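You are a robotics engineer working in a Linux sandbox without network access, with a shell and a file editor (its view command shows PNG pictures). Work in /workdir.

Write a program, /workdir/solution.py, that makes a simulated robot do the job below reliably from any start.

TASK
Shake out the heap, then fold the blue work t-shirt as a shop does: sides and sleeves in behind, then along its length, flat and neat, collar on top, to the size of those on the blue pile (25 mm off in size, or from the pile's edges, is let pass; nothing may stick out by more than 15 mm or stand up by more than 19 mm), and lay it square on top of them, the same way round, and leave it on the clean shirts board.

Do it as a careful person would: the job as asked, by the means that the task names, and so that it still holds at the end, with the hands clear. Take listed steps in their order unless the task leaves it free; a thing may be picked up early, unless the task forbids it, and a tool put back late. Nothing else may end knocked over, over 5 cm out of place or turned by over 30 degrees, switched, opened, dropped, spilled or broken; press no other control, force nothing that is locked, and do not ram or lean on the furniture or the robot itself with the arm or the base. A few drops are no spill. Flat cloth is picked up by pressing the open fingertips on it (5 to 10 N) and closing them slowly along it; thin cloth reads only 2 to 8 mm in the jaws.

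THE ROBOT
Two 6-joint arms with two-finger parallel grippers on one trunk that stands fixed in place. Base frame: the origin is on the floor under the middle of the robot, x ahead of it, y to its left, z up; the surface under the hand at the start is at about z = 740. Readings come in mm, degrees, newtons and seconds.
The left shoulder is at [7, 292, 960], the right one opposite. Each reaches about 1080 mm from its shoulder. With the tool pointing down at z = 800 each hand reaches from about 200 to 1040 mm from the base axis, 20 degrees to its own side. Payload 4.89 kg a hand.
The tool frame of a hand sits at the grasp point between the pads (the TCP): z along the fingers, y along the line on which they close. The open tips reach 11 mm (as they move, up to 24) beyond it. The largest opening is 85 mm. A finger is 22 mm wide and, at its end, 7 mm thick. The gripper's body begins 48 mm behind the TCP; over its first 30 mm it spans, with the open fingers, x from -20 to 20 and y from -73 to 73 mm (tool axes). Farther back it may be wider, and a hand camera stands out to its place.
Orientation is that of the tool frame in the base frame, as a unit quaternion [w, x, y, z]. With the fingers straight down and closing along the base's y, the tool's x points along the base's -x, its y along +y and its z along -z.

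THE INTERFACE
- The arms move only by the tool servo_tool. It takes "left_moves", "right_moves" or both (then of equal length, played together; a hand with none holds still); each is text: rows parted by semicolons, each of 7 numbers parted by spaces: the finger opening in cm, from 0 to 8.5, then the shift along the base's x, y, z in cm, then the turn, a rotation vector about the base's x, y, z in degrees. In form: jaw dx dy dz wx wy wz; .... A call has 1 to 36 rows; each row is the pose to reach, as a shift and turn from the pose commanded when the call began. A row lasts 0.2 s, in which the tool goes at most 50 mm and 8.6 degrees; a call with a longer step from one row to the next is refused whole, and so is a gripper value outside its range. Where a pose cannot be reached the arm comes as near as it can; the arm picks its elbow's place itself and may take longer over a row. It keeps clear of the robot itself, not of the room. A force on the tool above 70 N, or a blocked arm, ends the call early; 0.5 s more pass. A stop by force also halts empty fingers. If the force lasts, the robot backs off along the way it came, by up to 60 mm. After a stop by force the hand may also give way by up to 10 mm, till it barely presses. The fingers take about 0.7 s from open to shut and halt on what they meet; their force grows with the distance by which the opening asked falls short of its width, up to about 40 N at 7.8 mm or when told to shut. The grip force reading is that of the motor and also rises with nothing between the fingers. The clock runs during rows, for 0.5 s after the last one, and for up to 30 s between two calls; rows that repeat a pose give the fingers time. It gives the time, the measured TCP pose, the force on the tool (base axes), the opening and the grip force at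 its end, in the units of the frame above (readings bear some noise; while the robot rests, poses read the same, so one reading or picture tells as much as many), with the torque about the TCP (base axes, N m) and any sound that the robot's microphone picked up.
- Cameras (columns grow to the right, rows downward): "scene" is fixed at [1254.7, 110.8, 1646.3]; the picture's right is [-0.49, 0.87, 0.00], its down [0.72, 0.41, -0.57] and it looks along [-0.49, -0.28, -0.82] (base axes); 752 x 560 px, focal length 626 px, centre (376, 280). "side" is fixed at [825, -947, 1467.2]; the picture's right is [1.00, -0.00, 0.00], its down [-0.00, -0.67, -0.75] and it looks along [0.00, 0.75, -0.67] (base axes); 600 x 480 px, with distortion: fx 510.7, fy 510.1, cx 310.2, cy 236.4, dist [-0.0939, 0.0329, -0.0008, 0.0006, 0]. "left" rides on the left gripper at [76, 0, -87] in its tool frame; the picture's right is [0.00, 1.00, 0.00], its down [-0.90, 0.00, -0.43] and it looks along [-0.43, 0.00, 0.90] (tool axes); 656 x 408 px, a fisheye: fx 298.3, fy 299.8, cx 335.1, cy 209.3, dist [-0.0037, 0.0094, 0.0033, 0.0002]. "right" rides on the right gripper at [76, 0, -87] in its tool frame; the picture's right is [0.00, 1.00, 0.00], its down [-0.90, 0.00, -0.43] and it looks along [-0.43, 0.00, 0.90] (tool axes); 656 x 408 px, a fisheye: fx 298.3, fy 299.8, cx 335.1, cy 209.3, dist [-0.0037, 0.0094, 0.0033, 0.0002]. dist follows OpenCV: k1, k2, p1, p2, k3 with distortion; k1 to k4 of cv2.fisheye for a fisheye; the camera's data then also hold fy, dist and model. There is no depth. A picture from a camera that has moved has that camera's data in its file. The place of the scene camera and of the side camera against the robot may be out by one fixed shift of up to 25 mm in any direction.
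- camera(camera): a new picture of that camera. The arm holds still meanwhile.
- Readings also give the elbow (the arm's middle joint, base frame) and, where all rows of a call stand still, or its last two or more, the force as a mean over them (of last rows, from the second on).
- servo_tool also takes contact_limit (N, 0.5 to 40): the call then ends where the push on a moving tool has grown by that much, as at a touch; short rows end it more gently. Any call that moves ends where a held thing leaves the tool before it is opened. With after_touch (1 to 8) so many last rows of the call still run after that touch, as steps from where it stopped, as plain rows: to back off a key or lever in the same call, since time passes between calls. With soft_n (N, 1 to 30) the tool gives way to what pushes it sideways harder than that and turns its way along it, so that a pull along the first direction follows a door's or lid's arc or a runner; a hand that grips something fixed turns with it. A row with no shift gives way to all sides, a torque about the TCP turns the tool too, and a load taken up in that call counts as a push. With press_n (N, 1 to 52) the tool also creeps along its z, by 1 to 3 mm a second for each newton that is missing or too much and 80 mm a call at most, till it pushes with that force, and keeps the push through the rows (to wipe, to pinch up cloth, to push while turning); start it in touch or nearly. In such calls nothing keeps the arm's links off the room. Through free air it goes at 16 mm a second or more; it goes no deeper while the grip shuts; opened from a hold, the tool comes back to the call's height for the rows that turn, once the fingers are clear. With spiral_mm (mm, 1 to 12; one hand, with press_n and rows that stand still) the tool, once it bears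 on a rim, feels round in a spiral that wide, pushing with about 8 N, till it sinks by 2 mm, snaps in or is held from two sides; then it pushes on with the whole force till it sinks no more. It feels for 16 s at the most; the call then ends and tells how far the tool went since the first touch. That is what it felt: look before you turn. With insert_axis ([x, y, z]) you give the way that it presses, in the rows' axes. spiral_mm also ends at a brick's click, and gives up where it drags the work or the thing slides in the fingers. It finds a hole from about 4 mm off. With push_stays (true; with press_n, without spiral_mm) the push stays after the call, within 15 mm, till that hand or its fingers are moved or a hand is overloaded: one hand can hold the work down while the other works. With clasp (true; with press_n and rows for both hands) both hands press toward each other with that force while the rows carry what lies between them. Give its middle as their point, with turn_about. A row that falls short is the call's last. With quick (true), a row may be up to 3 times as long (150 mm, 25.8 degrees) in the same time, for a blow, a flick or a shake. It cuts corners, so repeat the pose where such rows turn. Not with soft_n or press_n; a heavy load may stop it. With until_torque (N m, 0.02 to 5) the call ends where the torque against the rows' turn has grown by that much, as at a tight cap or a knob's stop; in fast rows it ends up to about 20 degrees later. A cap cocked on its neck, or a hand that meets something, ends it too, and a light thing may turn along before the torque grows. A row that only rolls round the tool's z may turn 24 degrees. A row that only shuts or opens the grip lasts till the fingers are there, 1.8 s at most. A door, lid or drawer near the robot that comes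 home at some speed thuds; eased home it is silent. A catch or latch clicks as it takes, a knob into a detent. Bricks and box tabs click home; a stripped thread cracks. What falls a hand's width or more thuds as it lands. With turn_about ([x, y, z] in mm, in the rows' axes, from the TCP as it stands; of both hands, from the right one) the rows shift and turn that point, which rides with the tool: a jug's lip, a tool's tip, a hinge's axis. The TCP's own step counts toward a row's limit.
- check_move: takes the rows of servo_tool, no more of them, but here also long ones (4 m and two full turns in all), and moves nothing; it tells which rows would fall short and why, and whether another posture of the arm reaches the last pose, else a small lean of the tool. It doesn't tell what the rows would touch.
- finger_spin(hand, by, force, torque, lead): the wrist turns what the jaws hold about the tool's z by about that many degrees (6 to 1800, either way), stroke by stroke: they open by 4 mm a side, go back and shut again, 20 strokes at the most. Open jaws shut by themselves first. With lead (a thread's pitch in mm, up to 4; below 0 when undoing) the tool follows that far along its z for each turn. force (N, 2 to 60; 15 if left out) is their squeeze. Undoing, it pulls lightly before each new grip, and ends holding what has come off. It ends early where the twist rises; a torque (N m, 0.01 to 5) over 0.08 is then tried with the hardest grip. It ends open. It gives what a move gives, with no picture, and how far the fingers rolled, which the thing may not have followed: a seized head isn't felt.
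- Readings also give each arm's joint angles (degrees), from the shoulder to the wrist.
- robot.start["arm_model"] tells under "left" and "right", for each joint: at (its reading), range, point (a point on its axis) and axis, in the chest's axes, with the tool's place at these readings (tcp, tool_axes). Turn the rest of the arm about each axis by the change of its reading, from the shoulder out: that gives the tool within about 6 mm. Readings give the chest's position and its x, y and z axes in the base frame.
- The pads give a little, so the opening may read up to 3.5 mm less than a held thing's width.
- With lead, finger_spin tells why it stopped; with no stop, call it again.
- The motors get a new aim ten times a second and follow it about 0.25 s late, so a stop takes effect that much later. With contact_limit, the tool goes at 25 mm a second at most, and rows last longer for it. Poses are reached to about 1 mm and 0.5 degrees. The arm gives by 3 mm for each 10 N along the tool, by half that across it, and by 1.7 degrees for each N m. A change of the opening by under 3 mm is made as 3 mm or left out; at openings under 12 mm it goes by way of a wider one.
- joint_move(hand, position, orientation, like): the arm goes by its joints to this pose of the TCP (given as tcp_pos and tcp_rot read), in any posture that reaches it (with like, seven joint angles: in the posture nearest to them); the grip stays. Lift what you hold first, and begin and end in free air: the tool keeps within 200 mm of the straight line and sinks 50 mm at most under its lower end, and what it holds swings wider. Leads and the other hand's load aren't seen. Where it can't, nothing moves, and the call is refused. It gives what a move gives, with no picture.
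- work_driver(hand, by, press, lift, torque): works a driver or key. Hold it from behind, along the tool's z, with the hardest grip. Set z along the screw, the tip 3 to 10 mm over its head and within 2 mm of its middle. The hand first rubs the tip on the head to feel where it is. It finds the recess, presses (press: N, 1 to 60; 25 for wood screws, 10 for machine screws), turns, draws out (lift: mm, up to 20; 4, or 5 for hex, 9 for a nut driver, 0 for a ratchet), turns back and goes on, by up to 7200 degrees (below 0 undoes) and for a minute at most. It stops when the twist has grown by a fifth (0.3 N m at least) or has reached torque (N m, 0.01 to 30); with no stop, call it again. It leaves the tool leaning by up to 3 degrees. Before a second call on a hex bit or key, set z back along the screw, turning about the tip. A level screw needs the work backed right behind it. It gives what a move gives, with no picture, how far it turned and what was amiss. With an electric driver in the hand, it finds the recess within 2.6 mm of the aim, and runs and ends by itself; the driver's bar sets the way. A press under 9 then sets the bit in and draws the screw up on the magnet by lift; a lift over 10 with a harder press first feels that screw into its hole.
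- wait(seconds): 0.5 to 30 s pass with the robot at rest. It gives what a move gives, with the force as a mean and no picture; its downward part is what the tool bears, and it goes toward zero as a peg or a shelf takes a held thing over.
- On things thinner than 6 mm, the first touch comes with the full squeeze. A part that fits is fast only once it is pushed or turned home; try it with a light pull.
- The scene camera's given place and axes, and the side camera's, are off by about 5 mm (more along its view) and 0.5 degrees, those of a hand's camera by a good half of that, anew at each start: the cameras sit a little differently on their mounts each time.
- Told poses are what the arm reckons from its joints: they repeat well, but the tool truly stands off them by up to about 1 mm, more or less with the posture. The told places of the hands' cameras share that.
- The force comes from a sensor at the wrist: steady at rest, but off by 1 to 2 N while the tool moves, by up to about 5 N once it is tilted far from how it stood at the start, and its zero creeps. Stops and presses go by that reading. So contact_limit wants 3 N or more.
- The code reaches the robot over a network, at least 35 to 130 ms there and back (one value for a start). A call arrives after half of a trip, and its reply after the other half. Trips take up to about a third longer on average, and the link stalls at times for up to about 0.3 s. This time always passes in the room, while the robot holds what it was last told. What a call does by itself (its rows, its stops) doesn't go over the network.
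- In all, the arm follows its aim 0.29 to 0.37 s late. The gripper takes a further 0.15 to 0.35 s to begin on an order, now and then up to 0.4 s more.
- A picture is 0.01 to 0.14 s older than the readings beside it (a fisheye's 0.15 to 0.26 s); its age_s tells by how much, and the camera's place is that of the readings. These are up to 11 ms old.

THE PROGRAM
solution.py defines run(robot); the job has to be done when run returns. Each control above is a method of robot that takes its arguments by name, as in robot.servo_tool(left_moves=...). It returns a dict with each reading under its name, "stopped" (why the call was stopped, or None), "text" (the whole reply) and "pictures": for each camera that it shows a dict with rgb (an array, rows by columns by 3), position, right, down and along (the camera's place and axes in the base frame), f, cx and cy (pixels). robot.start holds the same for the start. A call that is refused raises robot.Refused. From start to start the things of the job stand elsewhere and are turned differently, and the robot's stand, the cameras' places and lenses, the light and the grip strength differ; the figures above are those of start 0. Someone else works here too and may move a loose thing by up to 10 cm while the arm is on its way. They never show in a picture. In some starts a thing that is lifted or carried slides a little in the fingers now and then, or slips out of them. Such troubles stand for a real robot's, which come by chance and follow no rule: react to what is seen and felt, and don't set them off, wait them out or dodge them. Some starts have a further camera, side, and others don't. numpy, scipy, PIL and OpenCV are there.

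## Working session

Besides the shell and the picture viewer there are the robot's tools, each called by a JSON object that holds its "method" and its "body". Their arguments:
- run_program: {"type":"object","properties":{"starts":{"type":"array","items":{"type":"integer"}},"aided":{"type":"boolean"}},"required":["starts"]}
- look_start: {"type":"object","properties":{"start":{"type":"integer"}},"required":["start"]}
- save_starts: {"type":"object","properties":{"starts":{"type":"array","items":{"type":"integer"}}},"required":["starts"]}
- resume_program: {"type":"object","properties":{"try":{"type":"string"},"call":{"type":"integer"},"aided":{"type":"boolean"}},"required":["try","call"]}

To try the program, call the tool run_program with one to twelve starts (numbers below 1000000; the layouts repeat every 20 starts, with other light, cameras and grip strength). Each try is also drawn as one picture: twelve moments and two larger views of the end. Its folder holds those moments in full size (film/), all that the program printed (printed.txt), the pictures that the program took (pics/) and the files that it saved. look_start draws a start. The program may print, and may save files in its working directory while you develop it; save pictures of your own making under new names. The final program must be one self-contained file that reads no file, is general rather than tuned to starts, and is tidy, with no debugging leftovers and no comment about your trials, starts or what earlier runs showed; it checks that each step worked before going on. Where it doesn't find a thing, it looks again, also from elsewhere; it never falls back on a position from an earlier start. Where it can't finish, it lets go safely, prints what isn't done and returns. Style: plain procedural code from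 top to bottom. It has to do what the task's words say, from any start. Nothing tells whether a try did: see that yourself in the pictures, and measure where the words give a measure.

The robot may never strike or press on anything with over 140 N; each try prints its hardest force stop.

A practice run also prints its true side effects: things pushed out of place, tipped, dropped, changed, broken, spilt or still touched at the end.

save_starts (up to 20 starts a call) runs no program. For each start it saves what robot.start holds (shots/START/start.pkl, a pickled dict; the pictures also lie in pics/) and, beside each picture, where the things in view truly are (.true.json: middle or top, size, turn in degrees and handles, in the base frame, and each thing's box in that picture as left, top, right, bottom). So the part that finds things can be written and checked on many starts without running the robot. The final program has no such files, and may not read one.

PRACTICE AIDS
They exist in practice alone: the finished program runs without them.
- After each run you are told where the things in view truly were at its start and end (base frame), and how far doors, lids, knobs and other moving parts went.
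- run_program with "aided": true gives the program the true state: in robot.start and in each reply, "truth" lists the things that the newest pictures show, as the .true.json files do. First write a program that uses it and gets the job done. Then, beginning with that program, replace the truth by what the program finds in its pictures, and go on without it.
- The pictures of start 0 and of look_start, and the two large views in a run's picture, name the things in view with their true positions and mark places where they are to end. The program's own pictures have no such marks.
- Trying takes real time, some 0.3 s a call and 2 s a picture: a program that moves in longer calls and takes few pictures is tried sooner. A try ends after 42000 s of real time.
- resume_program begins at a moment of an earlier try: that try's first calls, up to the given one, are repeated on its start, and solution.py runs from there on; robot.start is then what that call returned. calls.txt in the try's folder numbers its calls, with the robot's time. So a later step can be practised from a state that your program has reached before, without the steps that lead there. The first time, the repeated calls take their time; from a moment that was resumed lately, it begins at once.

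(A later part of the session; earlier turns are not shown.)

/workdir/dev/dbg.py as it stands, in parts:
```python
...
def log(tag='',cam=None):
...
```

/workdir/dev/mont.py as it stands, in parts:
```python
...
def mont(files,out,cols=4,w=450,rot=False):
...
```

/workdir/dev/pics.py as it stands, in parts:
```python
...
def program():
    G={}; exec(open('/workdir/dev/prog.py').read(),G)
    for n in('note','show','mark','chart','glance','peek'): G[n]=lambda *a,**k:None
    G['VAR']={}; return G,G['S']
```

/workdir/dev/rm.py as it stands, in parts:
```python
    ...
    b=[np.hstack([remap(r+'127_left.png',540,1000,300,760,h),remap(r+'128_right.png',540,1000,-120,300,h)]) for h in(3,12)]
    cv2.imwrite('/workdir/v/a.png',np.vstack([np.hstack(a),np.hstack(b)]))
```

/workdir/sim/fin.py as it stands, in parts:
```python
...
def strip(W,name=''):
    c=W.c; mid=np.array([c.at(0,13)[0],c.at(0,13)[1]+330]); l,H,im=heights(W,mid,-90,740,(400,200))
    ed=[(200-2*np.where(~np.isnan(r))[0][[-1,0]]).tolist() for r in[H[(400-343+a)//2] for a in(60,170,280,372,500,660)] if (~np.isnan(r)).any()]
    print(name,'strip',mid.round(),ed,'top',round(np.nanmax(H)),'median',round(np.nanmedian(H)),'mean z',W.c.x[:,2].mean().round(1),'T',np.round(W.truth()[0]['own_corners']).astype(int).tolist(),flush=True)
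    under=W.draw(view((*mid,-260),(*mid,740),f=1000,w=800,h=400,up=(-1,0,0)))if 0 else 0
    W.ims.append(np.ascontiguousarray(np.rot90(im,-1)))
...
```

```bash
cd /workdir; ls runs | grep 014; for d in runs/014_*; do echo "== $d"; grep -E "SETBACK|NOT DONE|under|stack heights|strip heights|beyond|REFUSED|Traceback|Error|time limit|end 2|end 0|edge |^ +014" $d/log.txt | cut -c1-150; done 2>/dev/null
```

```text
014_start240
014_start241
014_start242
014_start245
014_start246
014_start247
014_start250
014_start253
014_start255
014_start256
014_start257
014_start259
== runs/014_start240
      014_start240 {'real': 10440.0, 'hem': (28, 54, 82)} 18:45:20
      edge 592.5 top 47.0 clear -161.8242163450485
      under 0.95 [0.18 0.21 0.25 0.35]
      under 1.0 [0.31 0.34 0.35 0.38]
      under 0.79 [0.09 0.17 0.27 0.33]
      under 0.23 [0.07 0.08 0.08 0.29]
      strip heights [ 0.  6. 20.]
      stack heights [ 65.  69.  77.  97. 101. 117.] rim 31.0
      stack heights [ 63.  69.  75.  95. 105. 115.] rim 31.0
      stack heights [ 63.  69.  75.  89.  99. 117.] rim 31.0
      beyond [ 1. 10.] print [ 20. -12.]
      SETBACK the shirt does not lie flat
      SETBACK the cloth is out of the right hand's reach
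      SETBACK the left hand lost the cloth
      NOT DONE the shirt did not come to lie flat with its sides folded in
      time limit
      end 22:05:45 cpu 14.1
== runs/014_start241
      014_start241 {'real': 10440.0} 18:45:20
      edge 585.0 top 53.0 clear -161.48894886280186
      under 0.98 [0.17 0.21 0.23 0.25]
      under 0.79 [0.07 0.22 0.28 0.3 ]
      SETBACK the sides are not folded in evenly
      under 0.73 [0.04 0.15 0.22 0.25]
      under 0.22 [0.05 0.06 0.07 0.25]
      strip heights [ 8. 16. 26.]
      stack heights [ 67.  75.  81.  99. 101. 103.] rim 37.0
      stack heights [ 67.  73.  81.  95.  95. 103.] rim 37.0
      stack heights [ 67.  73.  81.  95. 101. 103.] rim 37.0
      beyond [ 9. 19.] print [-6. 22.]
      SETBACK the shirt does not lie flat
      time limit
      end 22:05:29 cpu 13.9
== runs/014_start242
      014_start242 {'real': 10440.0, 'hem': (46, 62, 82), 'upend': 1, 'inset': 15} 18:45:42
      edge 592.5 top 51.0 clear -169.4463756119534
      under 0.32 [0.01 0.04 0.06 0.25]
      under 0.0 [0.04 0.05 0.06 0.08]
      strip heights [10. 16. 26.]
      stack heights [ 63.  71.  81. 107. 121. 123.] rim 35.0
      stack heights [ 63.  71.  81.  87.  93. 121.] rim 35.0
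      stack heights [ 63.  71.  81.  85.  97. 117.] rim 35.0
      beyond [5. 4.] print [19. -7.]
      SETBACK the shirt does not lie flat
      SETBACK the left hand lost the cloth
      time limit
      end 22:06:49 cpu 13.4
== runs/014_start245
      014_start245 {'real': 10440.0, 'hem': (28, 62, 82), 'h': 85} 18:45:20
      edge 592.5 top 47.0 clear -136.18878513089516
      SETBACK the cloth is out of the right hand's reach
      SETBACK the cloth is out of the right hand's reach
      SETBACK the cloth is out of the right hand's reach
      SETBACK the cloth is out of the right hand's reach
      SETBACK the cloth is out of the right hand's reach
      SETBACK the cloth is out of the right hand's reach
      SETBACK the cloth is out of the right hand's reach
      SETBACK the cloth is out of the right hand's reach
      SETBACK the cloth is out of the right hand's reach
      SETBACK the cloth is out of the right hand's reach
      SETBACK the cloth is out of the right hand's reach
      SETBACK the cloth is out of the right hand's reach
      SETBACK the cloth is out of the right hand's reach
      SETBACK the cloth is out of the right hand's reach
      SETBACK the cloth is out of the right hand's reach
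      SETBACK the cloth is out of the right hand's reach
      SETBACK the cloth is out of the right hand's reach
      SETBACK the cloth is out of the right hand's reach
      SETBACK the cloth is out of the right hand's reach
      SETBACK the cloth is out of the right hand's reach
      SETBACK the cloth is out of the right hand's reach
== runs/014_start246
      014_start246 {'real': 10440.0, 'upend': 1, 'inset': 30} 18:45:44
      edge 595.0 top 49.0 clear -148.17073238343923
      under 0.39 [0.05 0.06 0.09 0.27]
      under 0.0 [0.06 0.07 0.08 0.09]
      strip heights [ 8. 14. 26.]
      stack heights [ 63.  67.  77.  89.  93. 103.] rim 33.0
      stack heights [ 63.  67.  79.  91.  93. 105.] rim 33.0
      stack heights [ 63.  67.  77.  93. 109. 111.] rim 33.0
      beyond [30. 16.] print [16. 23.]
      SETBACK the shirt does not lie flat
      NOT DONE the board did not slide into place
      end 21:16:28 cpu 11.0
== runs/014_start247
      014_start247 {'real': 10440.0, 'hem': (66, 82)} 18:45:43
      edge 597.5 top 45.0 clear -148.37985448372675
      REFUSED the controller broke the call off; the robot may have moved
      under 0.85 [0.1  0.23 0.28 0.3 ]
      under 0.26 [0.08 0.08 0.09 0.28]
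      strip heights [ 8. 12. 22.]
      stack heights [59. 65. 71. 87. 89. 93.] rim 29.0
      stack heights [59. 65. 71. 87. 89. 91.] rim 29.0
      stack heights [59. 65. 71. 85. 85. 87.] rim 29.0
      beyond [ 6. 15.] print [ 5. 25.]
      end 20:41:33 cpu 8.9
== runs/014_start250
      014_start250 {'real': 10440.0, 'hem': (28, 54, 82), 'inset': 30, 'h': 85} 18:45:19
      edge 590.0 top 51.0 clear -147.63425523826123
== runs/014_start253
      014_start253 {'real': 10440.0, 'hem': (46, 62, 82), 'patjaw': 0} 18:45:20
      edge 590.0 top 55.0 clear -258.5018614867371
      under 0.55 [0.02 0.05 0.17 0.24]
      under 0.05 [0.03 0.04 0.05 0.07]
      strip heights [ 0.  6. 16.]
      stack heights [ 69.  75.  83.  93. 105. 109.] rim 39.0
      stack heights [ 69.  75.  83.  93. 105. 109.] rim 39.0
      stack heights [ 69.  75.  83.  93.  93. 109.] rim 39.0
      beyond [7. 3.] print [ 4. -4.]
      end 20:50:24 cpu 9.5
== runs/014_start255
      014_start255 {'real': 10440.0, 'steer': 0, 'patjaw': 60} 18:45:44
      edge 587.5 top 49.0 clear -156.92066854421805
      REFUSED the controller broke the call off; the robot may have moved
      under 0.92 [0.15 0.21 0.27 0.3 ]
      under 0.58 [0.08 0.1  0.18 0.29]
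      strip heights [ 6. 12. 22.]
      stack heights [ 63.  69.  75.  97. 111. 115.] rim 33.0
      stack heights [ 61.  67.  73. 101. 119. 119.] rim 33.0
      stack heights [ 63.  69.  73. 101. 115. 121.] rim 33.0
      beyond [12.  3.] print [-7.  7.]
      SETBACK the shirt does not lie flat
      time limit
      end 22:05:29 cpu 13.7
== runs/014_start256
      014_start256 {'real': 10440.0, 'hem': (66, 82), 'upend': 1, 'inset': 15} 18:45:19
      edge 587.5 top 47.0 clear -144.50029420351223
      REFUSED the controller broke the call off; the robot may have moved
      under 0.61 [0.05 0.09 0.17 0.29]
      under 0.23 [0.07 0.08 0.08 0.22]
      strip heights [10. 14. 26.]
      REFUSED the controller broke the call off; the robot may have moved
      stack heights [ 63.  69.  77.  91. 109. 115.] rim 31.0
      stack heights [ 61.  69.  77.  83.  91. 111.] rim 31.0
      stack heights [ 63.  69.  77.  83.  83. 117.] rim 31.0
      beyond [8. 6.] print [ 4. -6.]
      end 20:54:52 cpu 9.8
== runs/014_start257
      014_start257 {'real': 10440.0, 'redo': 1} 18:45:42
      edge 595.0 top 45.0 clear -200.12542392889216
      under 0.88 [0.09 0.18 0.28 0.3 ]
      under 0.29 [0.04 0.05 0.06 0.29]
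      strip heights [ 8. 14. 30.]
      stack heights [ 61.  67.  73.  77. 101. 113.] rim 29.0
      stack heights [ 61.  69.  73.  77.  77. 113.] rim 29.0
      beyond [13.  7.] print [ 8. 18.]
      SETBACK the shirt does not lie flat
      NOT DONE the board is not back in its place
      end 20:56:03 cpu 9.4
== runs/014_start259
      014_start259 {'real': 10440.0, 'hem': (46, 62, 82), 'h': 125} 18:45:44
      edge 590.0 top 51.0 clear -175.87131964287224
      REFUSED the controller broke the call off; the robot may have moved
      under 0.54 [0.06 0.07 0.15 0.3 ]
      under 0.04 [0.06 0.06 0.07 0.08]
      strip heights [ 8. 14. 26.]
      stack heights [69. 75. 83. 89. 89. 89.] rim 35.0
      stack heights [67. 73. 79. 81. 83. 83.] rim 35.0
      beyond [ 3. 13.] print [ 16. -14.]
      end 20:35:56 cpu 8.3
```

```bash
cd /workdir
for d in runs/014_*; do echo "== $d"; grep -A3 -E "stack heights" $d/log.txt | grep " T " | cut -c1-150; tail -2 $d/log.txt | cut -c1-170; done; python3 - <<'E'
import sys,glob; sys.path.insert(0,'/workdir/dev'); from mont import mont
import cv2,numpy as np
ims=[]
for s in (240,241,242,246,247,253,255,256,257,259):
    F=sorted(glob.glob(f'/workdir/runs/014_start{s}/high*.png'))
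    row=[cv2.imread(f) for f in F[:5]]
    h=max(i.shape[0] for i in row); row=[cv2.copyMakeBorder(i,0,230-i.shape[0],0,190-i.shape[1],cv2.BORDER_CONSTANT) for i in row]; row+= [np.zeros_like(row[0])]*(5-len(row))
    im=np.hstack(row); cv2.putText(im,str(s),(5,220),0,.7,(255,255,255),2); ims.append(im)
mont(ims,'/workdir/v/a.png',2,950)
E
```

```text
== runs/014_start240
         T [[671,-73,797],[759,-79,798],[682,-112,794],[773,-106,803],[757,11,788]] 0.31 822.0
         T [[671,-73,797],[759,-79,798],[682,-112,794],[773,-106,803],[755,10,789]] 0.31 821.0
         T [[671,-73,797],[759,-79,798],[682,-112,794],[773,-106,803],[757,8,790]] 0.3 821.0
      time limit
      end 22:05:45 cpu 14.1
== runs/014_start241
         T [[640,-73,794],[735,-97,804],[625,-139,798],[739,-132,813],[698,-11,790]] 0.29 825.0
         T [[640,-73,794],[736,-98,804],[625,-139,798],[739,-132,813],[699,-14,790]] 0.29 824.0
         T [[640,-73,794],[736,-98,804],[625,-139,798],[739,-132,813],[699,-14,790]] 0.29 824.0
      time limit
      end 22:05:29 cpu 13.9
== runs/014_start242
         T [[687,-104,793],[761,-102,797],[651,-117,798],[777,-111,804],[746,1,790]] 0.3 830.0
         T [[687,-104,793],[761,-102,797],[651,-117,798],[777,-111,804],[745,1,790]] 0.3 830.0
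         T [[687,-104,793],[762,-102,797],[651,-117,798],[777,-111,804],[745,1,790]] 0.3 830.0
      time limit
      end 22:06:49 cpu 13.4
== runs/014_start245
      hem corner [790. -42.] [794. -43.] hem -12 side 82 from collar 615 flaw 56
223 [ 3350s t=405.1] spread_further>pinch>move {'quick': True} l:[814,501,3,-73,0,0] F[-0.8,0.5,0.6] w36.0 g0 r:[812,-27,2,90,0,0] F[0.5,0.1,0.3] w36.4 g0
== runs/014_start246
         T [[680,-66,794],[747,-71,798],[658,-105,799],[778,-111,807],[736,-2,770]] 0.29 831.0
         T [[680,-66,794],[747,-71,798],[658,-105,799],[778,-111,807],[736,-2,770]] 0.29 831.0
         T [[680,-66,794],[747,-71,798],[658,-105,799],[778,-111,807],[736,-2,770]] 0.29 831.0
209 [ 9044s t=422.7] put_down>move {'quick': True} l:[615,560,440,0,20,-1] F[0.1,0.8,0.6] w84.8 g0 r:[615,-440,440,0,20,0] F[0.2,-1.6,-0.3] w85.2 g0
      end 21:16:28 cpu 11.0
== runs/014_start247
         T [[683,-73,795],[763,-64,796],[654,-109,798],[772,-108,812],[730,3,790]] 0.3 823.0
         T [[683,-73,795],[763,-64,796],[654,-109,798],[772,-108,812],[731,2,790]] 0.3 823.0
         T [[683,-73,795],[763,-64,796],[654,-109,798],[772,-108,812],[731,2,790]] 0.3 823.0
      pile 29 [ 928.2 -312.8] -5.7 415 301 [ 851.9987  -292.97836]
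      end 20:41:33 cpu 8.9
== runs/014_start250
      hem corner [ 690. -130.] [ 689. -132.] hem 6 side 99 from collar 703 flaw 12
 57 [ 2804s t=104.0] spread_further>pinch>move {'quick': True} l:[685,477,3,-90,0,0] F[0.2,-0.1,0.9] w36.3 g0 r:[707,-109,3,90,0,0] F[0.1,-0.2,0.1] w36.1 g0
== runs/014_start253
         T [[679,-83,794],[770,-72,798],[644,-128,797],[770,-126,808],[751,-10,783]] 0.29 831.0
         T [[678,-83,794],[770,-72,798],[643,-128,797],[770,-126,808],[750,-10,785]] 0.29 830.0
         T [[678,-83,794],[770,-72,798],[643,-128,797],[770,-126,808],[749,-10,785]] 0.29 830.0
      pile 39 [ 881.  -436.2] -8.3 409 301 [ 808.6569  -431.13504]
      end 20:50:24 cpu 9.5
== runs/014_start255
         T [[661,-78,796],[728,-86,799],[638,-138,797],[755,-135,808],[718,-18,790]] 0.29 822.0
         T [[661,-78,796],[728,-86,799],[638,-138,797],[755,-135,808],[718,-18,790]] 0.29 822.0
         T [[661,-78,796],[728,-86,799],[638,-138,797],[755,-135,808],[718,-18,790]] 0.29 822.0
      time limit
      end 22:05:29 cpu 13.7
== runs/014_start256
         T [[670,-95,802],[730,-99,805],[645,-129,797],[750,-122,810],[721,-15,777]] 0.3 828.0
         T [[670,-95,802],[730,-99,805],[645,-129,797],[751,-122,810],[721,-15,778]] 0.3 827.0
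         T [[669,-96,802],[729,-99,803],[645,-129,797],[750,-121,810],[721,-15,778]] 0.3 827.0
      pile 31 [ 864.7 -343.2] -9.7 408 306 [ 802.6308  -332.85126]
      end 20:54:52 cpu 9.8
== runs/014_start257
         T [[682,-55,794],[785,-73,797],[669,-122,797],[778,-111,804],[745,-2,772]] 0.29 824.0
         T [[682,-55,794],[785,-73,797],[669,-122,797],[779,-111,803],[746,-4,773]] 0.29 823.0
187 [ 7820s t=369.5] put_down>move {'quick': True} l:[616,560,440,0,20,0] F[-1.5,1.3,-0.2] w85.3 g0 r:[616,-440,440,0,20,0] F[0.0,-0.4,1.4] w85.3 g0
      end 20:56:03 cpu 9.4
== runs/014_start259
         T [[638,-66,798],[760,-75,798],[662,-114,793],[759,-102,809],[752,7,790]] 0.32 826.0
         T [[638,-66,798],[760,-75,798],[663,-114,793],[759,-102,809],[751,6,790]] 0.32 824.0
      pile 35 [ 889.2 -366.8] -8.4 422 314 [ 824.70654 -366.21283]
      end 20:35:56 cpu 8.3
```

View /workdir/v/a.png

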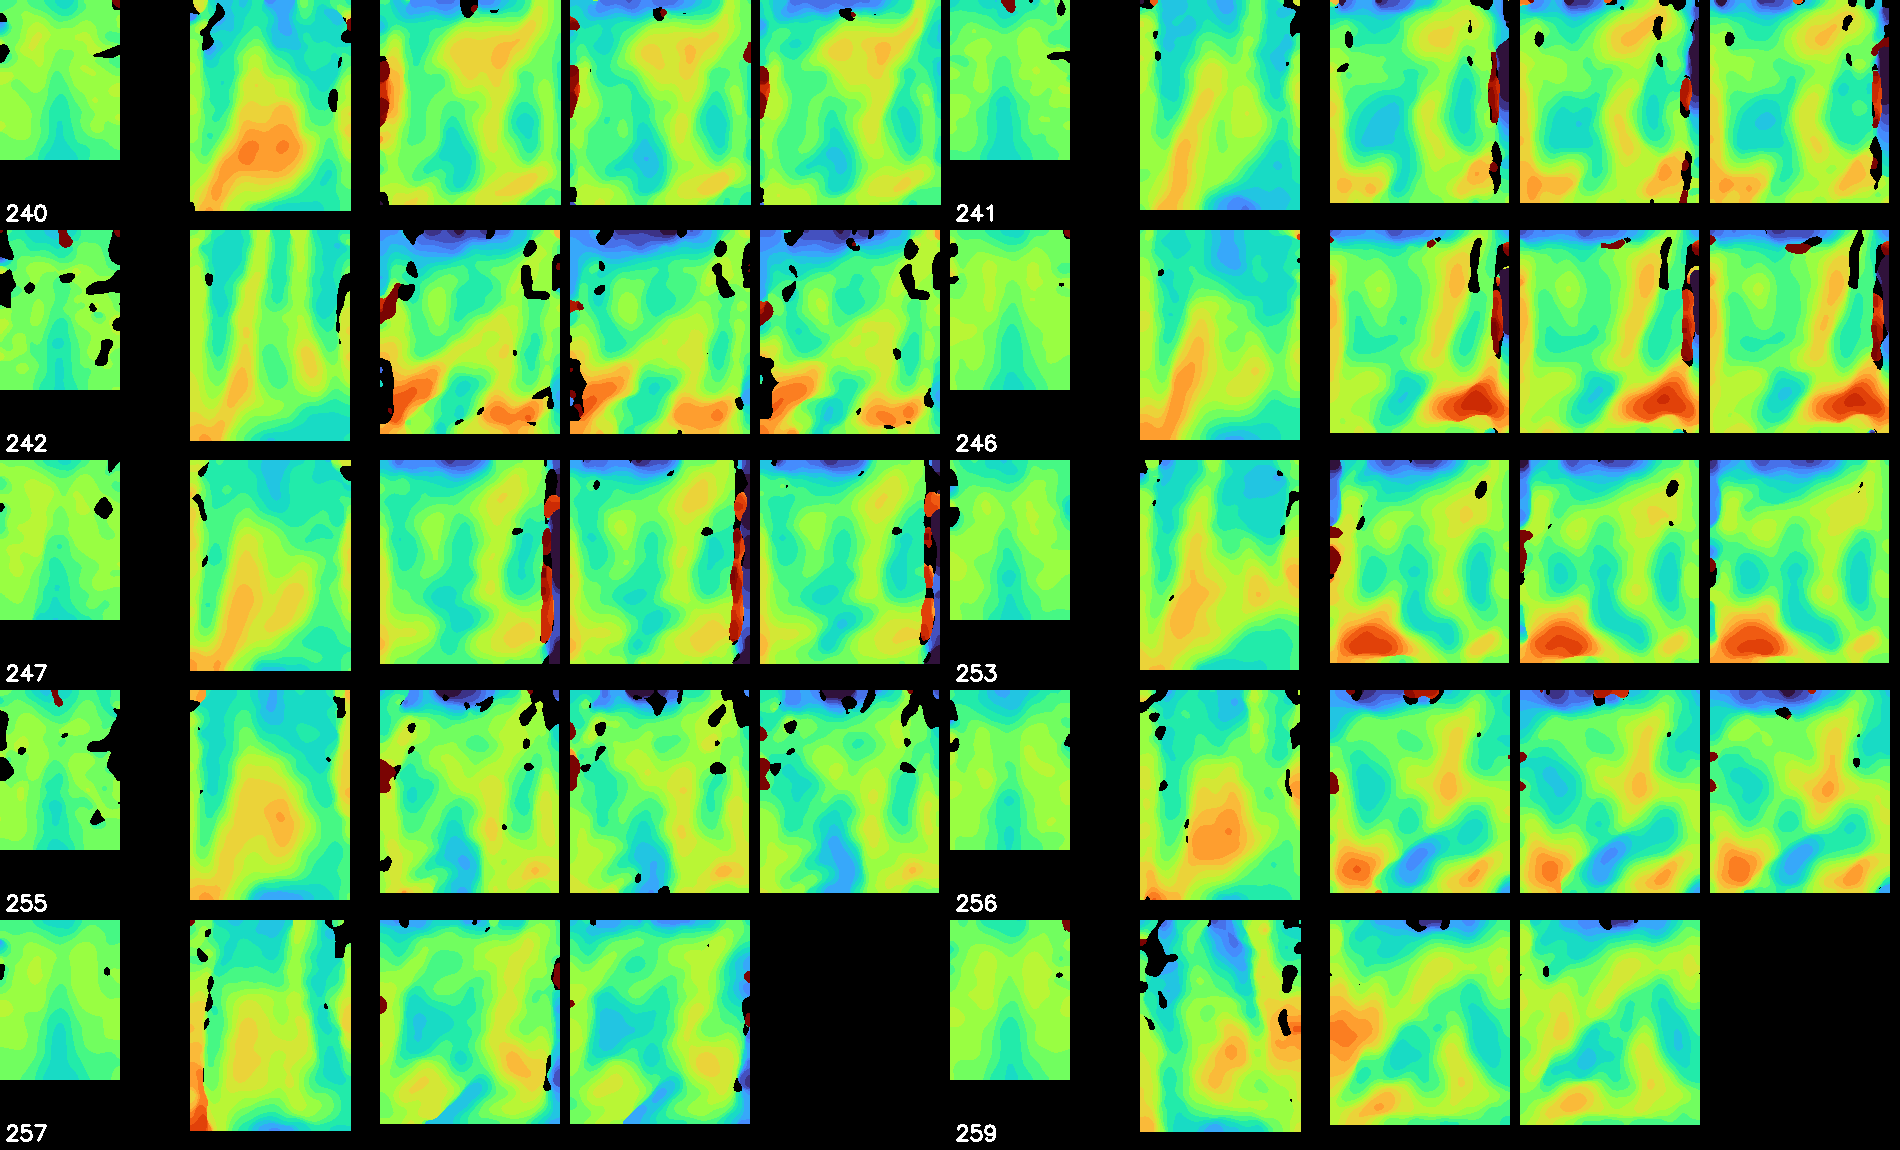

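```bash
cd /workdir; python3 - <<'E'
import re,glob,collections
tot=collections.Counter(); sim=collections.Counter(); cnt=collections.Counter()
for f in sorted(glob.glob('runs/014_*/log.txt')):
    r0=t0=0; row=[]
    for l in open(f):
        m=re.match(r'\s*(\d+) \[\s*(\d+)s t=([\d.]+)\] (\S+)',l)
        if m:
            r,t=int(m[2]),float(m[3]); k='>'.join(m[4].split('>')[-2:]); tot[k]+=r-r0; sim[k]+=t-t0; cnt[k]+=1
            if 'press_n' in l and 'clasp' not in l: row.append(f"{m[4].split('>')[0][:6]}:{r-r0}s/{t-t0:.1f}")
            r0,t0=r,t
    print(f[14:17],' '.join(row))
for k,v in tot.most_common(16): print(k,v,cnt[k],round(sim[k]),round(v/sim[k],1))
E
for s in 245 250; do ls runs/014_start$s | tr '\n' ' ' | cut -c1-300; echo; tail -3 runs/014_start$s/calls.txt; cat runs/014_start$s/printed.txt | sort | uniq -c; done; ls -la --time-style=full-iso runs/014_start250 | head
```

```text
240 spread:417s/7.3 spread:432s/8.3 take_f:343s/7.5 take_f:394s/8.3 fold_o:415s/8.3 stack_:379s/9.1
241 spread:240s/4.0 take_f:484s/8.4 spread:450s/9.3 spread:343s/7.7 take_f:292s/8.2 fold_o:270s/9.1 stack_:424s/8.6 pinch_:154s/4.7
242 spread:466s/8.4 spread:453s/7.6 take_f:363s/8.0 fold_o:382s/7.6 stack_:454s/10.3 pinch_:206s/9.1 grab_h:356s/7.8
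245 
246 spread:454s/8.2 spread:508s/7.6 spread:426s/8.4 take_f:347s/9.6 fold_o:549s/13.8 stack_:181s/4.6
247 spread:419s/7.6 take_f:655s/9.8 fold_o:459s/8.7
250 spread:143s/3.6
253 spread:498s/8.7 spread:318s/4.6 take_f:385s/8.9 fold_o:308s/7.5
255 spread:129s/3.8 take_f:663s/11.7 fold_o:222s/4.2 stack_:399s/6.0 pinch_:59s/3.3 pinch_:104s/4.5 pinch_:268s/9.2
256 spread:461s/8.5 spread:646s/10.1 take_f:510s/10.4 fold_o:643s/13.2
257 spread:239s/2.9 spread:117s/3.0 take_f:444s/9.6 fold_o:323s/7.6 stack_:315s/5.9
259 spread:558s/12.3 take_f:645s/10.7 fold_o:210s/4.1
pinch>work_jaws 20322 54 420 48.4
lay_down>move 12867 80 352 36.5
take_lowest>move 9033 161 357 25.3
take_lowest>work_jaws 4809 39 174 27.7
fold_sides>move 4618 22 122 37.8
bring_board>shift_board 4000 159 493 8.1
spread_further>let_go 3141 39 85 36.9
take_lowest>shake 3063 39 124 24.7
grab_heap>work_jaws 3034 22 91 33.3
lay_down>shake 3002 40 99 30.4
fold_onto_pile>move 2729 20 100 27.2
pinch>move 2520 56 161 15.6
put_down>move 2283 74 225 10.2
see_shirt>move 2169 90 245 8.8
spread_further>pinch 2153 20 42 51.1
hand_over>move 1830 18 54 34.0
high03_012.png log.txt map01_002.png map02_004.png map04_012.png map05_015.png map12_053.png map13_062.png map14_070.png map15_078.png map16_086.png map17_094.png map18_102.png map19_110.png map20_118.png map21_126.png map22_134.png map23_142.png map24_150.png map25_158.png map26_166.png map27_174.p

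     21 Another try: the cloth is out of the right hand's reach.
high03_012.png log.txt map01_002.png map02_004.png map04_012.png map05_015.png map10_045.png map11_056.png pics printed.txt solution.py tip06_022.png tip07_024.png tip08_033.png tip09_035.png 

total 1416
drwxr-xr-x  4 agent agent   4096 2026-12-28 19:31:42.176955347 +0000 .
drwxr-xr-x 97 agent agent   4096 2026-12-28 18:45:42.977079260 +0000 ..
drwxr-xr-x  2 agent agent   4096 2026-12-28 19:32:03.387016712 +0000 .link
-rw-r--r--  1 agent agent   5653 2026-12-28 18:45:46.837414240 +0000 high03_012.png
-rw-r--r--  1 agent agent   8896 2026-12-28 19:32:03.380954395 +0000 log.txt
-rw-r--r--  1 agent agent 222649 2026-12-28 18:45:25.037080065 +0000 map01_002.png
-rw-r--r--  1 agent agent 186946 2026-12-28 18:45:30.309079828 +0000 map02_004.png
-rw-r--r--  1 agent agent 186946 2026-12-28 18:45:46.929079082 +0000 map04_012.png
-rw-r--r--  1 agent agent 209596 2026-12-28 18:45:54.293078751 +0000 map05_015.pngtail: cannot open 'runs/014_start245/calls.txt' for reading: No such file or directory
tail: cannot open 'runs/014_start250/calls.txt' for reading: No such file or directory
```

```bash
cd /workdir; for d in runs/014_*; do echo "== $d"; python3 - $d <<'E'
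import sys,re
out=[];t=0
for l in open(sys.argv[1]+'/log.txt'):
    m=re.match(r'\s*(\d+) \[\s*(\d+)s t=([\d.]+)\] (\S+)',l)
    if m:
        t=round(float(m[3]))
        if 'upend>shake' in l: out.append('UPEND')
        if 'grab_heap>work' in l: out.append('grab')
        if 'fold_sides>let_go' in l: out.append('GFOLD')
        if 'fold_onto_pile>let_go' in l: out.append(f'STACK@{t}')
    elif 'length ' in l and 'strip' not in l: out.append('L'+l.split()[1])
    elif 'collar [' in l: c=re.findall(r'-?[\d.]+',l); out.append(f'| t{t} c({c[0]}{c[1]}{c[2]} e{c[3]})')
    elif l.strip().startswith('area'): a=l.split(); out.append(f'a{float(a[1])/1000:.0f}{"F" if a[3]=="True" else "b"}')
    elif 'hem corner' in l: out.append('flaw'+l.split()[-1])
    elif 'SETBACK' in l: out.append('!!'+l.split('SETBACK')[1].strip()[:22])
s=' '.join(out); print(s[:1000])
E
done
```

```text
== runs/014_start240
| t15 c(950.97.-148. e4.26) a45b grab L422 L706 | t74 c(694.437.-40. e1.11) a219F | t102 c(863.540.-88. e1.95) a287b flaw14 | t132 c(856.553.-88. e1.72) a292F flaw8 GFOLD STACK@253 !!the shirt does not lie | t354 c(743.288.-49. e5.81) a56b grab L517 L646 | t424 c(835.269.36. e5.29) a101F !!the cloth is out of th | t440 c(1048.280.185. e7.12) a107F grab grab !!the left hand lost the | t474 c(1044.255.-164. e3.88) a108b grab grab L580 L709
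== runs/014_start241
| t15 c(841.201.-83. e3.23) a53b grab L387 L712 | t78 c(724.437.-42. e0.77) a212b UPEND | t110 c(855.521.-80. e1.81) a251F flaw30 GFOLD !!the sides are not fold | t154 c(813.691.-107. e3.64) a180F flaw68 | t186 c(958.551.-84. e1.6) a225b flaw16 | t215 c(865.561.-90. e1.32) a294F flaw4 GFOLD STACK@340 !!the shirt does not lie | t456 c(790.158.49. e8.26) a44b grab L446 L673 | t519 c(1.06703-1.000 e00) a190F
== runs/014_start242
| t15 c(948.87.-149. e4.21) a45b grab L428 L714 | t78 c(682.439.-40. e1.22) a221F UPEND | t114 c(867.532.-88. e2.12) a281b flaw12 | t143 c(857.569.-91. e1.93) a295F flaw8 GFOLD STACK@250 !!the shirt does not lie | t358 c(755.188.29. e7.77) a45b grab L446 L683 | t428 c(1030.455.163. e2.8) a150b L744 !!the left hand lost the | t495 c(753.130.93. e5.17) a65b grab grab
== runs/014_start245
| t14 c(843.191.-84. e3.48) a52b grab L398 L685 | t89 c(992.-105.65. e4.71) a167b !!the cloth is out of th | t107 c(786.425.-8. e5.52) a164b !!the cloth is out of th | t122 c(786.422.-6. e5.55) a164b !!the cloth is out of th | t137 c(786.422.-7. e5.62) a164b !!the cloth is out of th | t151 c(786.422.-6. e5.62) a164b !!the cloth is out of th | t165 c(785.422.-7. e5.55) a164b !!the cloth is out of th | t181 c(786.421.-7. e5.56) a164b !!the cloth is out of th | t196 c(786.422.-6. e5.48) a164b !!the cloth is out of th | t211 c(786.421.-7. e5.52) a164b !!the cloth is out of th | t226 c(785.422.-7. e5.59) a165b !!the cloth is out of th | t240 c(786.423.-6. e5.5) a164b !!the cloth is out of th | t256 c(786.422.-6. e5.45) a164b !!the cloth is out of th | t271 c(786.422.-7. e5.55) a164b !!the cloth is out of th | t284 c(785.424.-8. e5.63) a164b !!the cloth is out of th | t300 c(786.422.-6. e5.5) a164b !!the cloth is out of th | t316 c(786.422.-6. e5.47) a164b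 !!the cloth is out of th | t331 c(7
== runs/014_start246
| t16 c(851.197.-84. e3.34) a53b grab L393 L717 | t77 c(723.429.-38. e0.93) a217b UPEND | t112 c(866.521.-84. e1.54) a249F flaw79 | t142 c(911.502.-91. e1.66) a278b flaw32 | t172 c(881.557.-89. e1.52) a293F flaw6 GFOLD STACK@289 !!the shirt does not lie
== runs/014_start247
| t15 c(722.52.4. e5.16) a52b grab L395 L720 | t77 c(721.475.-49. e1.51) a222b UPEND | t111 c(873.541.-84. e1.81) a274F flaw11 GFOLD STACK@232
== runs/014_start250
| t15 c(944.94.-148. e4.1) a45b grab L414 L708 | t76 c(694.447.-41. e1.57) a239F | t101 c(874.546.-90. e2.29) a285b flaw12
== runs/014_start253
| t16 c(946.92.-149. e4.26) a45b grab L424 L707 | t80 c(680.448.-41. e1.4) a230F | t109 c(876.549.-94. e2.31) a282b flaw11 | t134 c(853.570.-91. e1.89) a299F flaw8 GFOLD STACK@255
== runs/014_start255
| t15 c(840.196.-84. e3.42) a51b grab L391 L728 | t80 c(721.463.-42. e0.76) a211b UPEND | t113 c(865.539.-84. e1.59) a272F flaw8 GFOLD STACK@219 !!the shirt does not lie | t322 c(947.285.-138. e6.95) a57b grab L550 L672 | t392 c(1065.-10.-166. e4.53) a162b L728 | t446 c(713.40.47. e1.73) a233F L703 | t494 c(906.393.-2. e2.89) a90b L560
== runs/014_start256
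| t15 c(940.89.-149. e4.18) a44b grab L424 L722 | t78 c(672.449.-40. e1.51) a239F UPEND | t114 c(894.543.-93. e2.27) a282b flaw10 | t145 c(861.563.-90. e0.99) a295F flaw7 GFOLD STACK@259
== runs/014_start257
| t15 c(950.95.-149. e4.2) a45b grab L410 L702 | t76 c(706.455.-42. e1.4) a230F | t100 c(875.547.-88. e2.32) a281b flaw14 | t124 c(877.572.-90. e1.29) a296F flaw8 GFOLD STACK@249 !!the shirt does not lie
== runs/014_start259
| t15 c(721.43.5. e5.01) a53b grab L392 L720 | t78 c(687.466.-46. e1.08) a213b UPEND | t120 c(899.538.-90. e2.3) a254F flaw20 GFOLD STACK@242
```

```bash
cd /workdir; python3 - <<'E'
import re,glob
for f in sorted(glob.glob('runs/014_*/log.txt'))[:7]:
    t0=0; prev=''; row=[]
    for l in open(f):
        m=re.match(r'\s*(\d+) \[\s*(\d+)s t=([\d.]+)\] (\S+)',l)
        if m:
            t=float(m[3])
            if 'work_jaws' in m[4]:
                A=re.findall(r'([lr]):\[(\S+)\] F\[(\S+)\] w(\S+) g(\d+)',l); B=re.findall(r'([lr]):\[(\S+)\] F\[(\S+)\] w(\S+) g(\d+)',prev)
                s=' '.join(f"{a[0]} z{b[1].split(',')[2]}>{a[1].split(',')[2]} Fz{b[2].split(',')[2]}>{a[2].split(',')[2]} w{b[3]}>{a[3]} g{a[4]}" for a,b in zip(A,B) if abs(float(a[3])-float(b[3]))>5)
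                print(f[14:17],m[4].split('>')[-2][:7],m[4][:6],round(t-t0,1),s,l.split(' g')[-1][3:60].strip()) if 'press_n' in l or f[14:17] in('240','241') else 0
            t0=t; prev=l
E
sed -n 1,400p runs/014_start247/calls.txt | awk '{printf "%s ",$0} NR%6==0{print ""}' | sed -n 6,18p
```

```text
240 grab_he shake_ 3.3 r z75>75 Fz1.3>0.2 w40.4>5.6 g13 
240 take_lo shake_ 3.5 l z315>315 Fz2.8>2.8 w85.2>2.3 g21 
240 take_lo shake_ 3.8 r z227>227 Fz-5.5>-5.4 w85.2>4.0 g22 
240 pinch spread 7.3 l z3>2 Fz0.6>7.2 w36.0>6.8 g3 
240 pinch spread 8.3 l z3>2 Fz0.5>6.8 w35.6>6.8 g3 r z3>2 Fz0.8>5.9 w36.4>6.0 g2 
240 pinch take_f 7.5 l z3>2 Fz0.6>8.2 w36.4>6.0 g5 r z3>2 Fz0.7>6.9 w27.9>2.0 g21 
240 pinch take_f 8.3 r z0>2 Fz1.0>7.0 w54.0>4.8 g5 
240 pinch fold_o 8.3 l z4>3 Fz1.0>6.8 w36.4>6.8 g2 r z7>7 Fz0.4>8.0 w36.4>6.4 g4 
240 pinch stack_ 9.1 r z70>57 Fz0.3>7.2 w36.4>7.5 g5 
240 grab_he shake_ 6.5 l z75>76 Fz0.6>0.7 w40.4>4.0 g6 
240 take_lo shake_ 6.5 r z237>237 Fz-5.3>-5.2 w84.8>2.9 g7 
240 take_lo shake_ 4.5 l z285>285 Fz2.6>2.8 w85.2>4.0 g22 
240 grab_he shake_ 2.3 l z75>75 Fz0.6>0.5 w40.4>0.0 g16 
240 grab_he shake_ 6.5 l z46>45 Fz0.9>0.9 w40.0>2.0 g3 
240 grab_he shake_ 2.3 l z75>75 Fz0.5>0.7 w39.6>0.0 g17 
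240 grab_he shake_ 6.5 l z45>45 Fz0.8>0.6 w40.0>2.9 g4 
240 take_lo shake_ 3.4 r z170>171 Fz-5.1>-5.0 w85.2>2.3 g22 
240 take_lo shake_ 6.5 l z222>222 Fz2.9>3.1 w85.2>2.9 g2 
241 grab_he shake_ 3.1 r z75>75 Fz-0.2>0.3 w40.2>4.5 g37 
241 take_lo shake_ 3.8 l z347>348 Fz2.7>2.7 w85.0>2.4 g38 
241 take_lo shake_ 3.2 r z221>221 Fz-3.5>-3.6 w85.0>2.4 g38 
241 pinch spread 4.0 l z3>3 Fz0.4>7.2 w36.4>3.5 g38 
241 pinch take_f 8.4 l z3>2 Fz0.9>6.9 w36.8>3.5 g38 r z2>5 Fz1.7>6.7 w54.2>6.3 g10 
241 pinch spread 9.3 l z4>4 Fz1.7>6.9 w36.0>5.6 g4 r z4>4 Fz3.0>6.7 w36.4>3.1 g38 
241 pinch spread 7.7 l z2>2 Fz1.8>6.3 w36.4>2.1 g38 r z3>2 Fz-0.4>7.8 w36.4>5.9 g4 
241 pinch take_f 8.2 l z2>2 Fz1.9>6.4 w36.4>4.5 g10 r z0>2 Fz0.1>7.2 w54.2>6.3 g7 
241 pinch fold_o 9.1 l z5>4 Fz2.5>7.9 w36.4>2.1 g38 r z7>8 Fz1.8>6.3 w35.7>5.2 g5 
241 pinch stack_ 8.6 r z75>57 Fz-0.3>6.7 w36.0>6.6 g6 
241 grab_he shake_ 3.3 l z75>75 Fz2.5>2.3 w40.2>4.9 g38 
241 take_lo shake_ 3.0 r z284>285 Fz-4.7>-4.2 w85.0>3.1 g38 
241 take_lo shake_ 6.6 l z260>260 Fz3.8>3.7 w85.0>7.7 g16 
241 pinch pinch_ 4.7 l z1>2 Fz1.4>7.7 w50.8>3.5 g38 
242 pinch spread 8.4 l z2>2 Fz0.0>5.7 w35.5>5.2 g3 
242 pinch spread 7.6 l z3>2 Fz-0.7>8.0 w35.9>6.3 g4 r z3>2 Fz0.8>7.1 w35.9>2.2 g31 
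242 pinch take_f 8.0 l z3>2 Fz-0.3>7.4 w36.3>4.4 g8 r z2>3 Fz0.6>7.2 w45.9>5.9 g4 
242 pinch fold_o 7.6 l z4>3 Fz1.5>6.9 w36.3>2.2 g31 r z8>8 Fz3.5>7.5 w35.5>6.3 g4 
242 pinch stack_ 10.3 r z73>57 Fz0.4>6.6 w36.3>6.3 g9 
242 pinch pinch_ 9.1 r z2>3 Fz0.3>6.2 w50.3>5.5 g4 
242 pinch grab_h 7.8 r z7>11 Fz9.0>7.0 w50.3>6.7 g6 
246 pinch spread 8.2 l z3>3 Fz0.4>6.7 w36.4>6.4 g4 
246 pinch spread 7.6 l z3>3 Fz0.9>6.8 w36.0>6.0 g3 r z3>3 Fz1.3>5.8 w36.4>3.6 g29 
246 pinch spread 8.4 l z3>3 Fz0.3>7.4 w36.0>5.6 g4 r z2>3 Fz0.8>5.8 w36.0>3.6 g29 
246 pinch take_f 9.6 l z3>3 Fz0.7>6.0 w36.0>4.0 g9 r z0>3 Fz1.2>7.3 w54.0>6.0 g3 
246 pinch fold_o 13.8 l z5>4 Fz1.0>6.7 w36.0>2.0 g29 r z8>8 Fz1.9>7.5 w36.8>7.6 g8 
246 pinch stack_ 4.6 r z71>58 Fz0.1>6.8 w36.0>4.4 g29 
247 pinch spread 7.6 l z2>3 Fz0.9>6.9 w36.8>5.6 g4 
247 pinch take_f 9.8 l z3>3 Fz0.8>1.7 w36.0>3.6 g30 r z-1>3 Fz1.0>2.2 w66.4>5.2 g4 
247 pinch fold_o 8.7 l z5>4 Fz1.1>7.7 w36.4>4.4 g4 r z8>8 Fz2.3>7.3 w36.8>6.4 g6 
250 pinch spread 3.6 l z2>2 Fz0.6>7.0 w36.3>3.7 g30 
31 51.5 s servo_tool 32 53.5 s servo_tool 33 53.7 s camera 34 55.5 s servo_tool 35 55.6 s camera 36 57.2 s servo_tool 
37 57.3 s camera 38 60.8 s servo_tool 39 64.1 s servo_tool 40 66.4 s servo_tool 41 66.4 s camera 42 71.7 s servo_tool 
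43 74.0 s servo_tool 44 76.6 s servo_tool 45 76.7 s camera 46 79.2 s servo_tool 47 86.8 s servo_tool 48 89.1 s servo_tool 
49 92.9 s servo_tool 50 95.7 s servo_tool 51 95.7 s camera 52 98.6 s servo_tool 53 100.9 s servo_tool 54 101.0 s camera 
55 106.4 s servo_tool 56 108.4 s servo_tool 57 111.1 s servo_tool 58 111.1 s camera 59 111.2 s camera 60 114.0 s servo_tool 
61 123.8 s wait 62 125.5 s servo_tool 63 126.7 s servo_tool 64 126.8 s camera 65 128.2 s servo_tool 66 128.3 s camera 
67 128.4 s camera 68 128.5 s camera 69 132.9 s servo_tool 70 133.0 s camera 71 133.1 s camera 72 139.0 s servo_tool 
73 141.0 s servo_tool 74 143.3 s servo_tool 75 143.4 s camera 76 143.5 s camera 77 145.8 s servo_tool 78 145.9 s camera 
79 147.3 s servo_tool 80 147.4 s camera 81 148.8 s servo_tool 82 148.9 s camera 83 150.3 s servo_tool 84 150.4 s camera 
85 153.5 s servo_tool 86 153.6 s camera 87 156.8 s servo_tool 88 159.6 s servo_tool 89 162.3 s servo_tool 90 166.5 s servo_tool 
91 168.4 s servo_tool 92 171.2 s servo_tool 93 171.3 s camera 94 174.5 s servo_tool 95 177.3 s servo_tool 96 180.0 s servo_tool 
97 182.2 s servo_tool 98 184.1 s servo_tool 99 187.0 s servo_tool 100 187.1 s camera 101 189.8 s servo_tool 102 193.0 s servo_tool 
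103 195.6 s servo_tool 104 198.3 s servo_tool 105 200.1 s servo_tool 106 202.4 s servo_tool 107 202.4 s camera 108 204.5 s servo_tool 
```

```bash
cd /workdir; for r in 006_start0 007_start100 011_start100 012_start200 013_start220; do echo "== $r"; grep -n -A9 -E "^def (shut|close|work_jaws|grip|close_on|shut_on)\b" runs/$r/solution.py | cut -c1-170 | head -14; done; grep -n "press_n" runs/006_start0/solution.py runs/007_start100/solution.py runs/011_start100/solution.py | cut -c1-260
```

```text
== 006_start0
99:def shut(h,k):
100-    if k%3==0: jaws([0],h)
101-    elif k%3==1: jaws([0]*6,h,creep=0.3)
102-    else: jaws([0]*5,h,creep=1.0)
103-def take_lowest(g,k):
104-    h=OTHER[g]; snap(g); c=corners(); tip=c[c[:,2].argmin()]
105-    lift=max(0,870-tip[2]); lift=min(lift,1850-pos(h)[2]); tip=tip+Z*lift; R=ori(90,-SIDE[g]*45); d=R[:,2]
106-    go('near',step=60,hold=1,**{g:(tip-d*130+Z*25,R),h:(pos(h)+Z*lift,)})
107-    snap(g); c=corners(); tip=c[c[:,2].argmin()]; note('tip',c[:,2].argmin(),tip)
108-    go('reach',step=40,**{g:(tip+Z*25+d*5,R)})
== 007_start100
200:def work_jaws(hands, openings, **options):
201-    """Step the fingers through these openings; the hair of a shift keeps each row short."""
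202-    send({hand: [(opening, *(0.3 * (k % 2 - 0.5) * 2 * measured(hand)[1][:, 0]), 0, 0, 0)
203-                 for k, opening in enumerate(openings)] for hand in hands}, **options)
204-
205-
206-def holds(hand):
207-    return S.jaw[hand] == 0 and S.last[hand + "_width"] > 0.8
208-
209-
== 011_start100
201:def work_jaws(hands, openings, **options):
202-    """Step the fingers through these openings; the hair of a shift keeps each row short."""
203-    send({hand: [(opening, *(0.3 * (k % 2 - 0.5) * 2 * measured(hand)[1][:, 0]), 0, 0, 0)
204-                 for k, opening in enumerate(openings)] for hand in hands}, **options)
205-
206-
207-def holds(hand):
208-    return S.jaw[hand] == 0 and S.last[hand + "_width"] > 0.8
209-
210-
== 012_start200
210:def work_jaws(hands, openings, **options):
211-    """Step the fingers through these openings; the hair of a shift keeps each row short."""
212-    send({hand: [(opening, *(0.3 * (k % 2 - 0.5) * 2 * measured(hand)[1][:, 0]), 0, 0, 0)
213-                 for k, opening in enumerate(openings)] for hand in hands}, **options)
214-
215-
216-def holds(hand):
217-    return S.jaw[hand] == 0 and S.last[hand + "_width"] > 0.8
218-
219-
== 013_start220
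210:def work_jaws(hands, openings, **options):
211-    """Step the fingers through these openings; the hair of a shift keeps each row short."""
212-    send({hand: [(opening, *(0.3 * (k % 2 - 0.5) * 2 * measured(hand)[1][:, 0]), 0, 0, 0)
213-                 for k, opening in enumerate(openings)] for hand in hands}, **options)
214-
215-
216-def holds(hand):
217-    return S.jaw[hand] == 0 and S.last[hand + "_width"] > 0.8
218-
219-
runs/006_start0/solution.py:77:    if retry and 'contact_limit' not in kw and 'press_n' not in kw and max(np.linalg.norm(pos(h)-cur[h][0]) for h in ways)>25:
runs/006_start0/solution.py:139:    jaws([w/10]*3+[w/10*.75,w/10*.5,w/10*.25,0,0,0],*targets,press_n=force)
runs/007_start100/solution.py:241:        work_jaws(down, [opening] * 3 + list(np.linspace(opening, 0, 7)[1:]) + [0] * 4, press_n=7)
runs/007_start100/solution.py:801:         press_n=12, clasp=True, turn_about=[float(value) for value in pivot])
runs/011_start100/solution.py:242:        work_jaws(down, [opening] * 3 + list(np.linspace(opening, 0, 7)[1:]) + [0] * 4, press_n=7)
runs/011_start100/solution.py:815:        send({hand: [(0,) * 7] * 10 for hand in HANDS}, press_n=13, clasp=True)
```

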